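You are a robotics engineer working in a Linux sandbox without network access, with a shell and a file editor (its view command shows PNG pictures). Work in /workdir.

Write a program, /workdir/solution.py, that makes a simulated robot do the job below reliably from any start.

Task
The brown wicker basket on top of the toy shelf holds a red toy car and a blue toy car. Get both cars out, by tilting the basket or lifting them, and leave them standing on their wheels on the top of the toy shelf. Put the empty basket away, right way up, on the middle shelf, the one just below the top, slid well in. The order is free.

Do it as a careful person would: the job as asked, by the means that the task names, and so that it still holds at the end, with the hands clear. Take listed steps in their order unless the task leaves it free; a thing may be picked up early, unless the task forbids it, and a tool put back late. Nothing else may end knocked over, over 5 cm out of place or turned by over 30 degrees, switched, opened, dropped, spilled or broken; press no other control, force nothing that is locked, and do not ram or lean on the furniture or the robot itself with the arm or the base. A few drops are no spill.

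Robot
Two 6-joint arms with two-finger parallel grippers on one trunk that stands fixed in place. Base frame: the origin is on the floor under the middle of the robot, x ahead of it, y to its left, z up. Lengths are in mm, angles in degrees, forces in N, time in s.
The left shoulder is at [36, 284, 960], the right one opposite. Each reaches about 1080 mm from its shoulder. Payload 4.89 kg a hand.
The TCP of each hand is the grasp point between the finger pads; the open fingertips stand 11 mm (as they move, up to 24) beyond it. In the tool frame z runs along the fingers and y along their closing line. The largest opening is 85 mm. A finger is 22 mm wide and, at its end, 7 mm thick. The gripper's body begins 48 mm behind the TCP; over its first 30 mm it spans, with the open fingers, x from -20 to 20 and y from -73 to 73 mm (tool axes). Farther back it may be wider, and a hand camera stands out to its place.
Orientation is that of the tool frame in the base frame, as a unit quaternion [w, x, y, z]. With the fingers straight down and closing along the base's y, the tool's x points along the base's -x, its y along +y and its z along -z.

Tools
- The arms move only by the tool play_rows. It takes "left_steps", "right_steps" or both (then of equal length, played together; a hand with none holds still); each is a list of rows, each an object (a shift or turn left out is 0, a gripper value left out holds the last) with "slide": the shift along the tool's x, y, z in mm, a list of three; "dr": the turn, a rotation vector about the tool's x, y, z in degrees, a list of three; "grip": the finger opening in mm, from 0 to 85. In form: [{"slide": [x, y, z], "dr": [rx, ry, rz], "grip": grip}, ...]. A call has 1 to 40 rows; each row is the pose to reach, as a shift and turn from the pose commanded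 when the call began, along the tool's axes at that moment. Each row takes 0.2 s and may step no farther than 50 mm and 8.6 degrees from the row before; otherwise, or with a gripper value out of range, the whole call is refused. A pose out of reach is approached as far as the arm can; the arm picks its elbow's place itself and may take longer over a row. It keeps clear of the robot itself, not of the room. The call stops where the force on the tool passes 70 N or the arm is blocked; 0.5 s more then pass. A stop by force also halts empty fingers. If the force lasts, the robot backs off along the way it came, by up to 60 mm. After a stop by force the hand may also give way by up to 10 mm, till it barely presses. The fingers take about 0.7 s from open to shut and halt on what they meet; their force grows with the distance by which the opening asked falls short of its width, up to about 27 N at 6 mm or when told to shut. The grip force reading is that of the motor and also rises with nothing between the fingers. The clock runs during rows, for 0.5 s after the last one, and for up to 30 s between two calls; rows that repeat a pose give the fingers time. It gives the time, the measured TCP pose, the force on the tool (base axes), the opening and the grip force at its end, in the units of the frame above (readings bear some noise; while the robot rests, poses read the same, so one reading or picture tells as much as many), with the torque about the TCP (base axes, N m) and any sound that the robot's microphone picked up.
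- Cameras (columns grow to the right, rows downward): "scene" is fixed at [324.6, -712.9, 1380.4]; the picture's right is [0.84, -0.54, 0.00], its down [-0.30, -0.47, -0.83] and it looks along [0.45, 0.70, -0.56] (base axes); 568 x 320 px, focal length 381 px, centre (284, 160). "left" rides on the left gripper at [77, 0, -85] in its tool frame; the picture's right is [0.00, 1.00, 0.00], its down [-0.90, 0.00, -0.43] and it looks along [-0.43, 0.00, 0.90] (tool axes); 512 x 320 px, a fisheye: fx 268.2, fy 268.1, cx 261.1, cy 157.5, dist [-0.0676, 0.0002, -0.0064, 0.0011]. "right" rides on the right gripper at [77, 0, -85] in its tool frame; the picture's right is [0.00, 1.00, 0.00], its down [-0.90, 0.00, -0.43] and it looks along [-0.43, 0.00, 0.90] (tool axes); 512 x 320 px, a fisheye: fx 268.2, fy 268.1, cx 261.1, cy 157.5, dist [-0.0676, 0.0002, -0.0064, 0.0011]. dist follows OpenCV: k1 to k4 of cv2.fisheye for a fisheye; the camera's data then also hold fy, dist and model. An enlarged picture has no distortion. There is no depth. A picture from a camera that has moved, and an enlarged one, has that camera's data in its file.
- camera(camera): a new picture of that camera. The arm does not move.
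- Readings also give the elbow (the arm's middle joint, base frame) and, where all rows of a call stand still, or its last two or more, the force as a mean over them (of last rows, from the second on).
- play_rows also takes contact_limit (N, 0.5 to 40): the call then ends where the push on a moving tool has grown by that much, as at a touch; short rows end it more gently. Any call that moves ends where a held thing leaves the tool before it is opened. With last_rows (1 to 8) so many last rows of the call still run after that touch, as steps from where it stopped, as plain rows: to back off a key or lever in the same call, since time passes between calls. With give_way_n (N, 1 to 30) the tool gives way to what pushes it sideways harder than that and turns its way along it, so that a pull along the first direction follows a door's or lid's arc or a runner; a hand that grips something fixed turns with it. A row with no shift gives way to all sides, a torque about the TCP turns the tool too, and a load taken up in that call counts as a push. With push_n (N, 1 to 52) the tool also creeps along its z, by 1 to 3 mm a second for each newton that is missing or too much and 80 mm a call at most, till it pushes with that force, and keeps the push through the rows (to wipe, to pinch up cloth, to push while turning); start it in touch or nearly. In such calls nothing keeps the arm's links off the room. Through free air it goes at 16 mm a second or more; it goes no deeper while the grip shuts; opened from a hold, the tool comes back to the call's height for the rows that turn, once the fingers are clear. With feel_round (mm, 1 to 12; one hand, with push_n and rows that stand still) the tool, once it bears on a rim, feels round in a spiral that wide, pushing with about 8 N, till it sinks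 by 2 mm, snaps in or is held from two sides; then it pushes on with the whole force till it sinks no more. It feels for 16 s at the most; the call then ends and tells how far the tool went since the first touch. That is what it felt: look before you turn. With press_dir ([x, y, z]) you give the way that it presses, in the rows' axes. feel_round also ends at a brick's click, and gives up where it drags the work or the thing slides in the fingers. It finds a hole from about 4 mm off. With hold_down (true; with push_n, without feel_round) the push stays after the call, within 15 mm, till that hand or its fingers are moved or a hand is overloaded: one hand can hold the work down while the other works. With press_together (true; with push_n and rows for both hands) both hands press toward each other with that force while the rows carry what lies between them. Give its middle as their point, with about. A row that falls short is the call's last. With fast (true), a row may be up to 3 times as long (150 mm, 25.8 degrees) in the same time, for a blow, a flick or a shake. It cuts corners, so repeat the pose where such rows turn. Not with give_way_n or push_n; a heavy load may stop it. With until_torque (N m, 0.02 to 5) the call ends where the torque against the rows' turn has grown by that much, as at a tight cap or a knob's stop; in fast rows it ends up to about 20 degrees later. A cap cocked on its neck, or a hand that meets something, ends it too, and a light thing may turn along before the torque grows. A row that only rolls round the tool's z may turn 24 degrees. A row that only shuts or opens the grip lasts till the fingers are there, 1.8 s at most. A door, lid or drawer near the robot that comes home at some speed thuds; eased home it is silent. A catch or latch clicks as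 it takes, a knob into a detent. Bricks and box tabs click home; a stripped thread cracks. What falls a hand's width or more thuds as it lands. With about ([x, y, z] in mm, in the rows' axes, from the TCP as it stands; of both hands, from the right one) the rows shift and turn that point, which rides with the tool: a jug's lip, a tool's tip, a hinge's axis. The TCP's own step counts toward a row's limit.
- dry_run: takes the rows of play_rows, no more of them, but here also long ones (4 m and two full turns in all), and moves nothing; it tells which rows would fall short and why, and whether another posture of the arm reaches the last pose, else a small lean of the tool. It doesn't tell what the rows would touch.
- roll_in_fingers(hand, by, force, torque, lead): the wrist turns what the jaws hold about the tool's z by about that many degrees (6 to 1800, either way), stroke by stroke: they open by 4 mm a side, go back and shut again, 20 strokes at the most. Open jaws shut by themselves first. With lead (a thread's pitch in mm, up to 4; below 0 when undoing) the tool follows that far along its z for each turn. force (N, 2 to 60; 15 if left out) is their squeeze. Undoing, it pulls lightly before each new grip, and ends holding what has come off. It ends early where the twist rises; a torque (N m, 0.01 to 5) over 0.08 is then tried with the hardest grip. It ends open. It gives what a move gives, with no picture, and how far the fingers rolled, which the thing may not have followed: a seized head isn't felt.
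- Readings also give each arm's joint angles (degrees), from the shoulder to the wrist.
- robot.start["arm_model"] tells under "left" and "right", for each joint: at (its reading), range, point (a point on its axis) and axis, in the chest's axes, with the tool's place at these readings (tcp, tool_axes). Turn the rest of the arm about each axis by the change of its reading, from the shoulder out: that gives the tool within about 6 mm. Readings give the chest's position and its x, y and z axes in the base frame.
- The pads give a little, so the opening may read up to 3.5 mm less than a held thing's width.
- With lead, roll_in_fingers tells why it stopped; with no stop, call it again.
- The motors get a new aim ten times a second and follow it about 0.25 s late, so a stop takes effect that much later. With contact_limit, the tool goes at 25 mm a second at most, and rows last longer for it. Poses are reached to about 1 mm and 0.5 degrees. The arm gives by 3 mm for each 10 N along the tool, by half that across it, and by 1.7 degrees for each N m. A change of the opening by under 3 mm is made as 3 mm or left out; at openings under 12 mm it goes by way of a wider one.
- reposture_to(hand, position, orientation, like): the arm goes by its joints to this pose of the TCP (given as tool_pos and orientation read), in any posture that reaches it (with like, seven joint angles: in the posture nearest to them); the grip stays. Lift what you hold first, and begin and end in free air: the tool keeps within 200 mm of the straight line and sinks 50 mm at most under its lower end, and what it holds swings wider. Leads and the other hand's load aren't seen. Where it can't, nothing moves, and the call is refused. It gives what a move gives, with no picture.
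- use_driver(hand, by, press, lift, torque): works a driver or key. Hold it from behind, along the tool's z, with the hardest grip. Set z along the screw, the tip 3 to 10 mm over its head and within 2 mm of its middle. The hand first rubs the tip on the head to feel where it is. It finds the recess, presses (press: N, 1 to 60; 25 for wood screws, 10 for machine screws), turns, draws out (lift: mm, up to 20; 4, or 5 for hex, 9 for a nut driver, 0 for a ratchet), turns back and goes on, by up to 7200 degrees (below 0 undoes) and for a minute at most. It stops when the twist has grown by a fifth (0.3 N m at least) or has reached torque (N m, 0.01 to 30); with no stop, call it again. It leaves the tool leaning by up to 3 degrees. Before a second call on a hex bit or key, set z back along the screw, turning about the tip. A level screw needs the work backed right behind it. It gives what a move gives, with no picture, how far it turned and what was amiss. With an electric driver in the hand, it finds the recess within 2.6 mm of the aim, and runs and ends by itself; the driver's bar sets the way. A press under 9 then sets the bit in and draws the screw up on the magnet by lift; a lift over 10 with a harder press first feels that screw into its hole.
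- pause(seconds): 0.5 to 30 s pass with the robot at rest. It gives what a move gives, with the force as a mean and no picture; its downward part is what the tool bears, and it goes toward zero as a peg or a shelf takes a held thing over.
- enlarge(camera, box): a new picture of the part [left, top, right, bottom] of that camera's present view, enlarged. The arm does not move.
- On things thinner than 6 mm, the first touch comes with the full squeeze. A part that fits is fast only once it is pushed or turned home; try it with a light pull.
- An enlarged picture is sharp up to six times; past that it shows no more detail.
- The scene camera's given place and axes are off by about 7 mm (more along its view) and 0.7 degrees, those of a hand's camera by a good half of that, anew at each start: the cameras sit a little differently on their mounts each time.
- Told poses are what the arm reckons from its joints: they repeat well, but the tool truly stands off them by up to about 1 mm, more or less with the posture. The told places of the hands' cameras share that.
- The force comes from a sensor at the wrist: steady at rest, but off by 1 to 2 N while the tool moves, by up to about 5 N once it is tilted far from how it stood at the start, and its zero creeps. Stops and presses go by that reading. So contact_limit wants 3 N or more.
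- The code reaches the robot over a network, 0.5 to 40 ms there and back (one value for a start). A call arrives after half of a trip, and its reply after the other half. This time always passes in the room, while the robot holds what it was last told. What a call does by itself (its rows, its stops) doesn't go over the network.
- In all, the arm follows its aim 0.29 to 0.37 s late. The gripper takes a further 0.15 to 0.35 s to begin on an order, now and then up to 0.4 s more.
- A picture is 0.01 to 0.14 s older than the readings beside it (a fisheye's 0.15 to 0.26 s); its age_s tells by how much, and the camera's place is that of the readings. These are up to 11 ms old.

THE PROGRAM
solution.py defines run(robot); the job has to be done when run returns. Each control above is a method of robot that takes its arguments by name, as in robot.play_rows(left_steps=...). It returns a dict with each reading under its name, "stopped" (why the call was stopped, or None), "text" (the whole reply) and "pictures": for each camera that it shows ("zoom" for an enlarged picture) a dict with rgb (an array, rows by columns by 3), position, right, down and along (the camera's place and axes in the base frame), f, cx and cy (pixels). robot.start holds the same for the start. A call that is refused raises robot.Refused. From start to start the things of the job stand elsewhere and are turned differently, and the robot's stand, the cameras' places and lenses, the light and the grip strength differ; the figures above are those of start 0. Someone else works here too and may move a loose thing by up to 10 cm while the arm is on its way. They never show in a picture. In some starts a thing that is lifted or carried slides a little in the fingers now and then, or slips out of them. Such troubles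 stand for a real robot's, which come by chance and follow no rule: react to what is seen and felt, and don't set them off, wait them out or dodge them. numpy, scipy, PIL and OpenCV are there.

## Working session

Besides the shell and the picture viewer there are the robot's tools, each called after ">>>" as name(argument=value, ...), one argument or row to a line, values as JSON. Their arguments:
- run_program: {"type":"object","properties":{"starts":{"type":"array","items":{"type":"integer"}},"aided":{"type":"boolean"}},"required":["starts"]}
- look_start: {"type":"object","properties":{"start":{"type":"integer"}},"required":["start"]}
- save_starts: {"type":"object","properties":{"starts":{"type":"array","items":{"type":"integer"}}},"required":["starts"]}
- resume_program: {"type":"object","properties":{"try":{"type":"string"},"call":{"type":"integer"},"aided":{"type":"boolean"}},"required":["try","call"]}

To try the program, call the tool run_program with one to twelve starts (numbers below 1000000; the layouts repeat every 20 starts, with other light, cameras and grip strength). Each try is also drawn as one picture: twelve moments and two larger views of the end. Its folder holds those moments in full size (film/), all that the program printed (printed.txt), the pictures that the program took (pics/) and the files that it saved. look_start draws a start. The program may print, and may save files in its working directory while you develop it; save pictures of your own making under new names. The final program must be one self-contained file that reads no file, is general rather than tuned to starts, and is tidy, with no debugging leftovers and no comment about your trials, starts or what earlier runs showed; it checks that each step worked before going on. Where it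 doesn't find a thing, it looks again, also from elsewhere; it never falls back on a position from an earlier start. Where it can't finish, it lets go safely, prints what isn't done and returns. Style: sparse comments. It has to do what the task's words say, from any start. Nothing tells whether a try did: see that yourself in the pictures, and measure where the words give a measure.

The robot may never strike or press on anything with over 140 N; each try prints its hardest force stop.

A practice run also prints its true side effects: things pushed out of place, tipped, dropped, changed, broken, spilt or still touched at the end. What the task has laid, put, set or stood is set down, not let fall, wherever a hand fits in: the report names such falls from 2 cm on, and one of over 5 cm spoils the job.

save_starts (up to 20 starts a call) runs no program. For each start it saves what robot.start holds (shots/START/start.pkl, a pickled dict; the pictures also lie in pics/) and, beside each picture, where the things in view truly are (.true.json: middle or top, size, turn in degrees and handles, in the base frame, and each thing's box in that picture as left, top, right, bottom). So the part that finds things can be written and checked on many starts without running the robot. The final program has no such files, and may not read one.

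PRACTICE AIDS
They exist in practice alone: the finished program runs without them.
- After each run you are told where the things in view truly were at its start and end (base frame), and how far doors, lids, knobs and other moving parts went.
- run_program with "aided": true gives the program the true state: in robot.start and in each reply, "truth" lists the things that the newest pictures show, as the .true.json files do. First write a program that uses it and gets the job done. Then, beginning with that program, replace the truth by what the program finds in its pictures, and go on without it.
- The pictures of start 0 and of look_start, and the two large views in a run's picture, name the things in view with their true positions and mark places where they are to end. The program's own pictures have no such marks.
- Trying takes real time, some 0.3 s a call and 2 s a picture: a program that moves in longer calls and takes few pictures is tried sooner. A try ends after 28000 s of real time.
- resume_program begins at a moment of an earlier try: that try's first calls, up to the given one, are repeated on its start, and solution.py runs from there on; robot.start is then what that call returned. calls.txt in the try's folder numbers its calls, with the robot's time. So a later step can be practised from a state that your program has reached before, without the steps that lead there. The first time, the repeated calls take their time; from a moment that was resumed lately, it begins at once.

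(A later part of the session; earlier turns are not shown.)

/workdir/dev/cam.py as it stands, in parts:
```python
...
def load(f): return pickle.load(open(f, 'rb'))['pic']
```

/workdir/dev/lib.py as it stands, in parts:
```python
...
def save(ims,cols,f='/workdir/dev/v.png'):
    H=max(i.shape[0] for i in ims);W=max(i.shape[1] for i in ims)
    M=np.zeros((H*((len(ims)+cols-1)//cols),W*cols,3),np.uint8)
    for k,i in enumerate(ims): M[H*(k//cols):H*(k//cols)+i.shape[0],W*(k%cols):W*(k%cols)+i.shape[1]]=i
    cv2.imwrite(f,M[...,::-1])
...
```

>>> run_program(
  starts=[412,413,414,415,416,417,418,419,521,540,551,562],
)

```text
start 412: the program ran to its end; ended at 149 s after 81 calls; force stops 0; side effects: none; picture: runs/037_start412/film.png
truly, at the start (base frame, mm): toy car middle [720.0, -106.0, 766.0], turned -90.0 degrees; toy shelf top shelf top [725.0, 0.0, 740.0], turned -90.0 degrees; toy car middle [720.0, -226.0, 766.0], turned -90.0 degrees; apple basket middle [720.0, -166.0, 785.0], turned 0.0 degrees; toy shelf second shelf top [725.0, 0.0, 420.0], turned -90.0 degrees; family room light switch middle [867.0, 330.0, 1173.0], turned to 25.0 degrees (shut -25.0, open 25.0); letter block middle [806.0, 252.0, 760.0], turned -67.0 degrees
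truly, at the end (base frame, mm): toy car middle [740.0, 74.0, 760.0], turned 0.0 degrees; toy shelf top shelf top [725.0, 0.0, 740.0], turned -90.0 degrees; toy car middle [696.0, 195.0, 760.0], turned 180.0 degrees; apple basket middle [746.0, -112.0, 465.0], turned 0.0 degrees; letter block middle [806.0, 252.0, 760.0], turned -67.0 degrees; family room light switch middle [867.0, 330.0, 1173.0], turned to 25.0 degrees (shut -25.0, open 25.0)
truly, parts that move: family room light switch turns from -25 (shut) to 25 (open) degrees: 25 at the start, 25 to 25 on the way, 25 at the end
Done: both cars stand on the top, the basket is on the middle shelf.

start 413: the program ran to its end; ended at 138 s after 74 calls; force stops 0; side effects: none; picture: runs/037_start413/film.png
truly, at the start (base frame, mm): toy car middle [720.0, -199.0, 766.0], turned -90.0 degrees; toy shelf top shelf top [725.0, -50.0, 740.0], turned -90.0 degrees; toy car middle [720.0, -319.0, 766.0], turned -90.0 degrees; apple basket middle [720.0, -259.0, 785.0], turned 0.0 degrees; family room light switch middle [867.0, 280.0, 1173.0], turned to 25.0 degrees (shut -25.0, open 25.0); letter block middle [806.0, 158.0, 760.0], turned -67.0 degrees
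truly, at the end (base frame, mm): toy car middle [740.0, -21.0, 760.0], turned 0.0 degrees; toy shelf top shelf top [725.0, -50.0, 740.0], turned -90.0 degrees; toy car middle [710.0, 98.0, 760.0], turned 0.0 degrees; apple basket middle [746.0, -81.0, 465.0], turned 0.0 degrees; letter block middle [806.0, 158.0, 760.0], turned -67.0 degrees; family room light switch middle [867.0, 280.0, 1173.0], turned to 25.0 degrees (shut -25.0, open 25.0)
truly, parts that move: family room light switch turns from -25 (shut) to 25 (open) degrees: 25 at the start, 25 to 25 on the way, 25 at the end
Done: both cars stand on the top, the basket is on the middle shelf.

start 414: the program ran to its end; ended at 150 s after 81 calls; force stops 0; side effects: none; picture: runs/037_start414/film.png
truly, at the start (base frame, mm): toy car middle [720.0, -178.0, 766.0], turned -90.0 degrees; toy shelf top shelf top [725.0, -100.0, 740.0], turned -90.0 degrees; toy car middle [720.0, -298.0, 766.0], turned -90.0 degrees; apple basket middle [720.0, -238.0, 785.0], turned 0.0 degrees; family room light switch middle [867.0, 230.0, 1173.0], turned to 25.0 degrees (shut -25.0, open 25.0); letter block middle [806.0, 180.0, 760.0], turned -67.0 degrees
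truly, at the end (base frame, mm): toy car middle [741.0, 3.0, 760.0], turned 0.0 degrees; toy shelf top shelf top [725.0, -100.0, 740.0], turned -90.0 degrees; toy car middle [713.0, 122.0, 760.0], turned 0.0 degrees; apple basket middle [746.0, -211.0, 465.0], turned 0.0 degrees; family room light switch middle [867.0, 230.0, 1173.0], turned to 25.0 degrees (shut -25.0, open 25.0); letter block middle [806.0, 180.0, 760.0], turned -67.0 degrees
truly, parts that move: family room light switch turns from -25 (shut) to 25 (open) degrees: 25 at the start, 25 to 25 on the way, 25 at the end
Done: both cars stand on the top, the basket is on the middle shelf.

start 415: the program ran to its end; ended at 140 s after 74 calls; force stops 0; side effects: none; picture: runs/037_start415/film.png
truly, at the start (base frame, mm): toy car middle [720.0, -201.0, 766.0], turned -90.0 degrees; toy shelf top shelf top [725.0, -50.0, 740.0], turned -90.0 degrees; toy car middle [720.0, -321.0, 766.0], turned -90.0 degrees; apple basket middle [720.0, -261.0, 785.0], turned 0.0 degrees; toy shelf second shelf top [725.0, -50.0, 420.0], turned -90.0 degrees; letter block middle [806.0, 157.0, 760.0], turned -67.0 degrees
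truly, at the end (base frame, mm): toy car middle [741.0, -23.0, 760.0], turned 0.0 degrees; toy shelf top shelf top [725.0, -50.0, 740.0], turned -90.0 degrees; toy car middle [711.0, 95.0, 760.0], turned 0.0 degrees; apple basket middle [746.0, -161.0, 465.0], turned 0.0 degrees; toy shelf second shelf top [725.0, -50.0, 420.0], turned -90.0 degrees; letter block middle [806.0, 157.0, 760.0], turned -67.0 degrees
Done: both cars stand on the top, the basket is on the middle shelf.

start 416: the program ran to its end; ended at 192 s after 107 calls; force stops 0; side effects: none; picture: runs/037_start416/film.png
truly, at the start (base frame, mm): toy car middle [814.0, -6.0, 766.0], turned -45.0 degrees; toy car middle [899.0, -91.0, 766.0], turned -45.0 degrees; apple basket middle [856.0, -49.0, 785.0], turned 45.0 degrees; toy shelf second shelf top [831.0, 53.0, 420.0], turned -45.0 degrees; letter block middle [622.0, 308.0, 760.0], turned -22.0 degrees
truly, at the end (base frame, mm): toy car middle [593.0, 201.0, 760.0], turned 46.0 degrees; toy shelf top shelf top [831.0, 53.0, 740.0], turned -45.0 degrees; toy car middle [725.0, 155.0, 760.0], turned -135.0 degrees; apple basket middle [918.0, -4.0, 465.0], turned 45.0 degrees; toy shelf second shelf top [831.0, 53.0, 420.0], turned -45.0 degrees; family room light switch middle [698.0, 387.0, 1173.0], turned to 25.0 degrees (shut -25.0, open 25.0); letter block middle [622.0, 308.0, 760.0], turned -22.0 degrees
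truly, parts that move: family room light switch turns from -25 (shut) to 25 (open) degrees: 25 at the start, 25 to 25 on the way, 25 at the end
The red car slipped out of the fingers.
Done: both cars stand on the top, the basket is on the middle shelf.

start 417: the program ran to its end; ended at 176 s after 95 calls; force stops 0; side effects: none; picture: runs/037_start417/film.png
truly, at the start (base frame, mm): toy car middle [720.0, -205.0, 766.0], turned -90.0 degrees; toy shelf top shelf top [725.0, -50.0, 740.0], turned -90.0 degrees; toy car middle [720.0, -325.0, 766.0], turned -90.0 degrees; apple basket middle [720.0, -265.0, 785.0], turned 0.0 degrees; family room light switch middle [867.0, 280.0, 1173.0], turned to 25.0 degrees (shut -25.0, open 25.0); letter block middle [806.0, 153.0, 760.0], turned -67.0 degrees
truly, at the end (base frame, mm): toy car middle [740.0, -25.0, 760.0], turned 0.0 degrees; toy shelf top shelf top [725.0, -50.0, 740.0], turned -90.0 degrees; toy car middle [709.0, 99.0, 760.0], turned 0.0 degrees; apple basket middle [746.0, -162.0, 465.0], turned 0.0 degrees; family room light switch middle [867.0, 280.0, 1173.0], turned to 25.0 degrees (shut -25.0, open 25.0); letter block middle [806.0, 153.0, 760.0], turned -67.0 degrees
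truly, parts that move: family room light switch turns from -25 (shut) to 25 (open) degrees: 25 at the start, 25 to 25 on the way, 25 at the end
Done: both cars stand on the top, the basket is on the middle shelf.

start 418: the program ran to its end; ended at 149 s after 81 calls; force stops 0; side effects: none; picture: runs/037_start418/film.png
truly, at the start (base frame, mm): toy car middle [814.0, -6.0, 766.0], turned -45.0 degrees; toy car middle [899.0, -91.0, 766.0], turned -45.0 degrees; apple basket middle [856.0, -49.0, 785.0], turned 45.0 degrees; toy shelf second shelf top [831.0, 53.0, 420.0], turned -45.0 degrees; letter block middle [622.0, 308.0, 760.0], turned -22.0 degrees
truly, at the end (base frame, mm): toy car middle [598.0, 200.0, 760.0], turned -134.0 degrees; toy shelf top shelf top [831.0, 53.0, 740.0], turned -45.0 degrees; toy car middle [736.0, 168.0, 760.0], turned -135.0 degrees; apple basket middle [924.0, -10.0, 465.0], turned 45.0 degrees; toy shelf second shelf top [831.0, 53.0, 420.0], turned -45.0 degrees; letter block middle [622.0, 308.0, 760.0], turned -22.0 degrees
Done: both cars stand on the top, the basket is on the middle shelf.

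start 419: the program ran to its end; ended at 142 s after 74 calls; force stops 0; side effects: none; picture: runs/037_start419/film.png
truly, at the start (base frame, mm): toy car middle [720.0, -205.0, 766.0], turned -90.0 degrees; toy shelf top shelf top [725.0, -50.0, 740.0], turned -90.0 degrees; toy car middle [720.0, -325.0, 766.0], turned -90.0 degrees; apple basket middle [720.0, -265.0, 785.0], turned 0.0 degrees; family room light switch middle [867.0, 280.0, 1173.0], turned to 25.0 degrees (shut -25.0, open 25.0); letter block middle [806.0, 153.0, 760.0], turned -67.0 degrees
truly, at the end (base frame, mm): toy car middle [741.0, -22.0, 760.0], turned 0.0 degrees; toy shelf top shelf top [725.0, -50.0, 740.0], turned -90.0 degrees; toy car middle [710.0, 97.0, 760.0], turned 0.0 degrees; apple basket middle [746.0, -162.0, 465.0], turned 0.0 degrees; letter block middle [806.0, 153.0, 760.0], turned -67.0 degrees; family room light switch middle [867.0, 280.0, 1173.0], turned to 25.0 degrees (shut -25.0, open 25.0)
truly, parts that move: family room light switch turns from -25 (shut) to 25 (open) degrees: 25 at the start, 25 to 25 on the way, 25 at the end
Done: both cars stand on the top, the basket is on the middle shelf.

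start 521: the program ran to its end; ended at 141 s after 74 calls; force stops 0; side effects: none; picture: runs/037_start521/film.png
truly, at the start (base frame, mm): toy car middle [752.0, -68.0, 766.0], turned -45.0 degrees; toy shelf top shelf top [760.0, -17.0, 740.0], turned -45.0 degrees; toy car middle [837.0, -152.0, 766.0], turned -45.0 degrees; apple basket middle [795.0, -110.0, 785.0], turned 45.0 degrees; toy shelf second shelf top [760.0, -17.0, 420.0], turned -45.0 degrees; letter block middle [559.0, 246.0, 760.0], turned -22.0 degrees
truly, at the end (base frame, mm): toy car middle [664.0, 100.0, 760.0], turned -135.0 degrees; toy shelf top shelf top [760.0, -17.0, 740.0], turned -45.0 degrees; toy car middle [536.0, 141.0, 760.0], turned -135.0 degrees; apple basket middle [797.0, -25.0, 465.0], turned 45.0 degrees; toy shelf second shelf top [760.0, -17.0, 420.0], turned -45.0 degrees; letter block middle [559.0, 246.0, 760.0], turned -22.0 degrees
Done: both cars stand on the top, the basket is on the middle shelf.

start 540: the program ran to its end; ended at 140 s after 74 calls; force stops 0; side effects: none; picture: runs/037_start540/film.png
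truly, at the start (base frame, mm): toy car middle [812.0, -8.0, 766.0], turned -45.0 degrees; toy car middle [897.0, -93.0, 766.0], turned -45.0 degrees; apple basket middle [854.0, -51.0, 785.0], turned 45.0 degrees; toy shelf second shelf top [831.0, 53.0, 420.0], turned -45.0 degrees; letter block middle [619.0, 305.0, 760.0], turned -22.0 degrees
truly, at the end (base frame, mm): toy car middle [594.0, 200.0, 760.0], turned -134.0 degrees; toy shelf top shelf top [831.0, 53.0, 740.0], turned -45.0 degrees; toy car middle [721.0, 159.0, 760.0], turned -134.0 degrees; apple basket middle [923.0, -10.0, 465.0], turned 45.0 degrees; toy shelf second shelf top [831.0, 53.0, 420.0], turned -45.0 degrees; letter block middle [619.0, 305.0, 760.0], turned -22.0 degrees
Done: both cars stand on the top, the basket is on the middle shelf.

start 551: the program ran to its end; ended at 143 s after 74 calls; force stops 0; side effects: none; picture: runs/037_start551/film.png
truly, at the start (base frame, mm): toy car middle [820.0, 0.0, 766.0], turned -45.0 degrees; toy shelf top shelf top [831.0, 53.0, 740.0], turned -45.0 degrees; toy car middle [905.0, -85.0, 766.0], turned -45.0 degrees; apple basket middle [863.0, -42.0, 785.0], turned 45.0 degrees; toy shelf second shelf top [831.0, 53.0, 420.0], turned -45.0 degrees; letter block middle [628.0, 314.0, 760.0], turned -22.0 degrees
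truly, at the end (base frame, mm): toy car middle [607.0, 211.0, 760.0], turned -135.0 degrees; toy shelf top shelf top [831.0, 53.0, 740.0], turned -45.0 degrees; toy car middle [734.0, 166.0, 760.0], turned -135.0 degrees; apple basket middle [857.0, 56.0, 465.0], turned 45.0 degrees; toy shelf second shelf top [831.0, 53.0, 420.0], turned -45.0 degrees; letter block middle [628.0, 314.0, 760.0], turned -22.0 degrees
Done: both cars stand on the top, the basket is on the middle shelf.

start 562: the program ran to its end; ended at 139 s after 74 calls; force stops 0; side effects: none; picture: runs/037_start562/film.png
truly, at the start (base frame, mm): toy car middle [691.0, -30.0, 766.0], turned -90.0 degrees; toy car middle [691.0, -150.0, 766.0], turned -90.0 degrees; apple basket middle [691.0, -90.0, 785.0], turned 0.0 degrees; letter block middle [777.0, 328.0, 760.0], turned -67.0 degrees; family room light switch middle [867.0, 330.0, 1173.0], turned to 25.0 degrees (shut -25.0, open 25.0)
truly, at the end (base frame, mm): toy car middle [740.0, 150.0, 760.0], turned 0.0 degrees; toy shelf top shelf top [725.0, 0.0, 740.0], turned -90.0 degrees; toy car middle [681.0, 270.0, 760.0], turned -180.0 degrees; apple basket middle [746.0, -30.0, 465.0], turned 0.0 degrees; letter block middle [777.0, 328.0, 760.0], turned -67.0 degrees; family room light switch middle [867.0, 330.0, 1173.0], turned to 25.0 degrees (shut -25.0, open 25.0)
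truly, parts that move: family room light switch turns from -25 (shut) to 25 (open) degrees: 25 at the start, 25 to 25 on the way, 25 at the end
Done: both cars stand on the top, the basket is on the middle shelf.
```

```bash
cd /workdir; python3 - <<'E'
from PIL import Image, ImageDraw
import glob, json, numpy as np
runs=sorted(glob.glob('runs/036_*')+glob.glob('runs/037_*'))
W,H=320,200
A=Image.new('RGB',(W*6,H*4)); B=Image.new('RGB',(W*6,H*4))
for i,r in enumerate(runs):
    pics=sorted(glob.glob(r+'/pics/*_right.png')+glob.glob(r+'/pics/*_left.png'))
    g=Image.open(pics[-1]).convert('RGB').crop((96,40,416,240))
    ImageDraw.Draw(g).text((5,5),r[9:],fill=(255,255,0)); A.paste(g,((i%6)*W,(i//6)*H))
    low=[p for p in pics if json.load(open(p[:-3]+'json'))['position'][2]<740][-1]
    g=Image.open(low).convert('RGB').point(lambda v:int(255*(v/255)**.6)).resize((W,H),Image.LANCZOS)
    ImageDraw.Draw(g).text((5,5),r[9:],fill=(255,255,0)); B.paste(g,((i%6)*W,(i//6)*H))
A.save('dev/v.png'); B.save('dev/v2.png')
E
md5sum solution.py runs/037_start562/solution.py runs/036_start400/solution.py; cat runs/03[67]_*/printed.txt | sort | uniq -c; grep -n "open(\|pickle\|truth\|/workdir" solution.py
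```

```text
b40dd1d108b16b6c6ec3488ba0a98c85  solution.py
b40dd1d108b16b6c6ec3488ba0a98c85  runs/037_start562/solution.py
b40dd1d108b16b6c6ec3488ba0a98c85  runs/036_start400/solution.py
     24 Done: both cars stand on the top, the basket is on the middle shelf.
      2 The blue car slipped out of the fingers.
      3 The red car slipped out of the fingers.
```

View /workdir/dev/v.png

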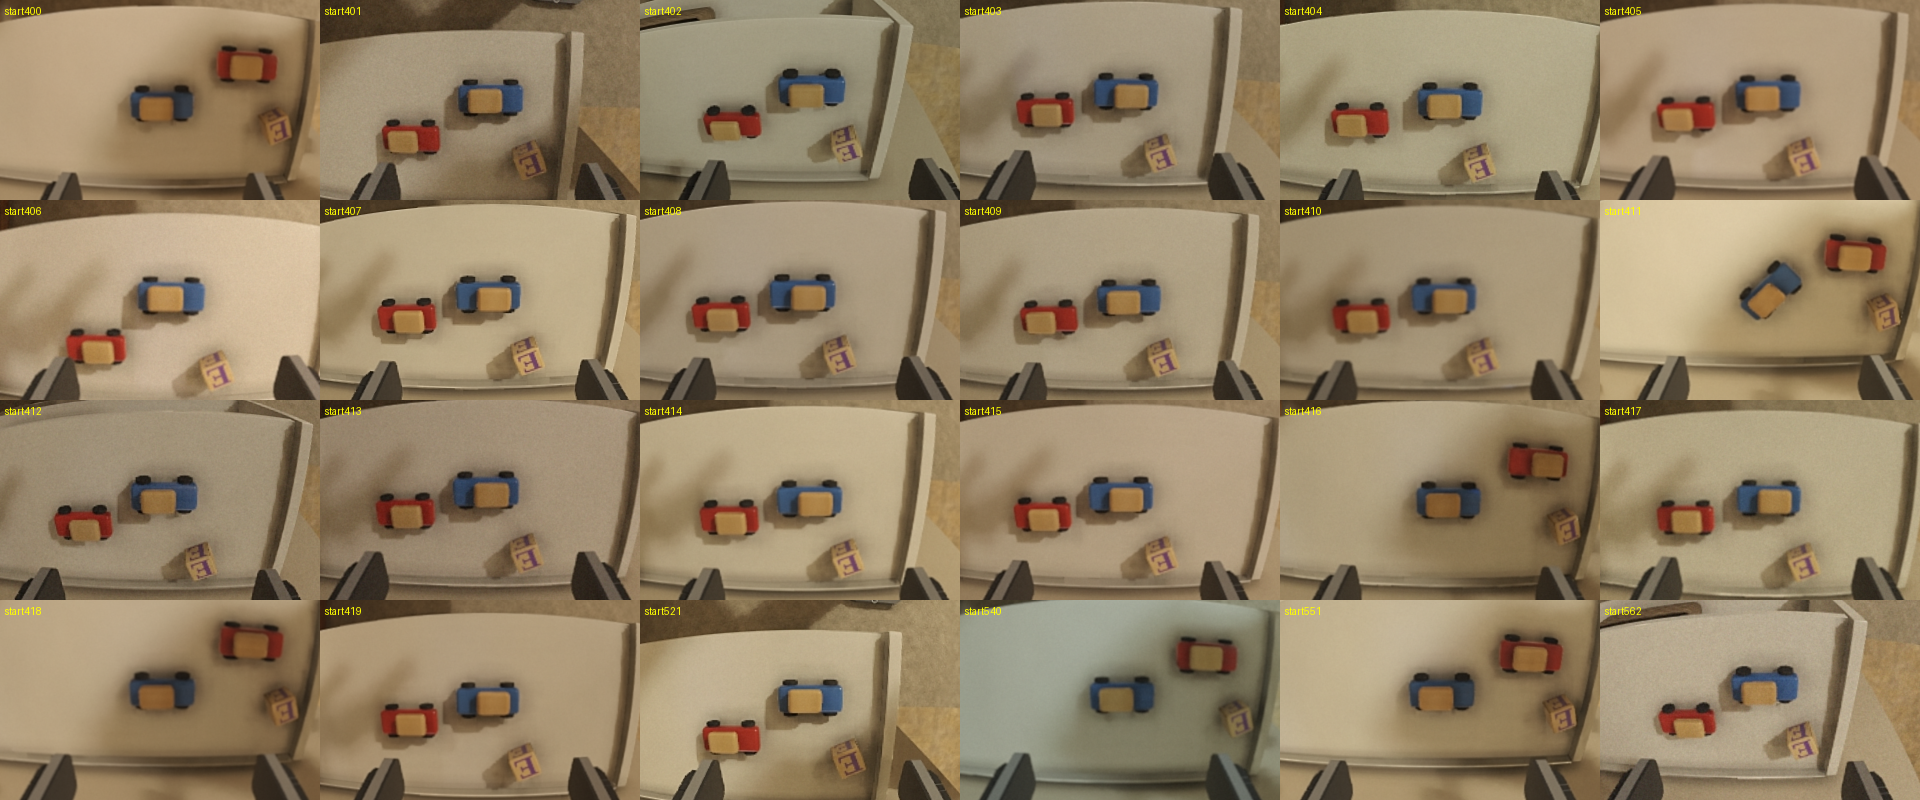

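View /workdir/dev/v2.png

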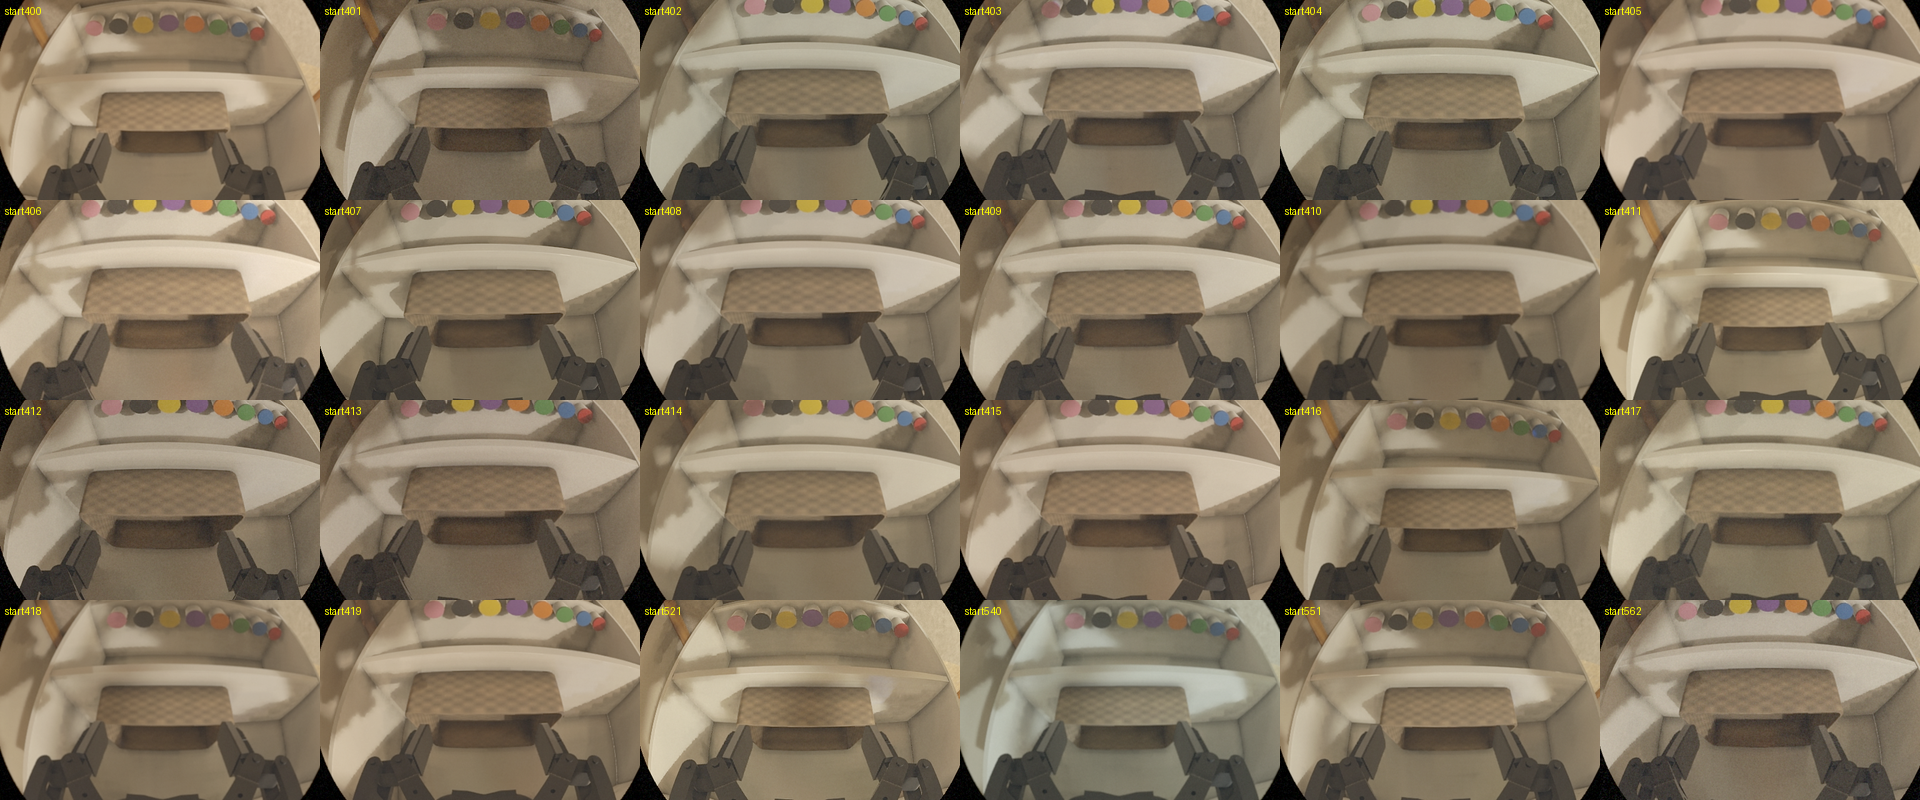

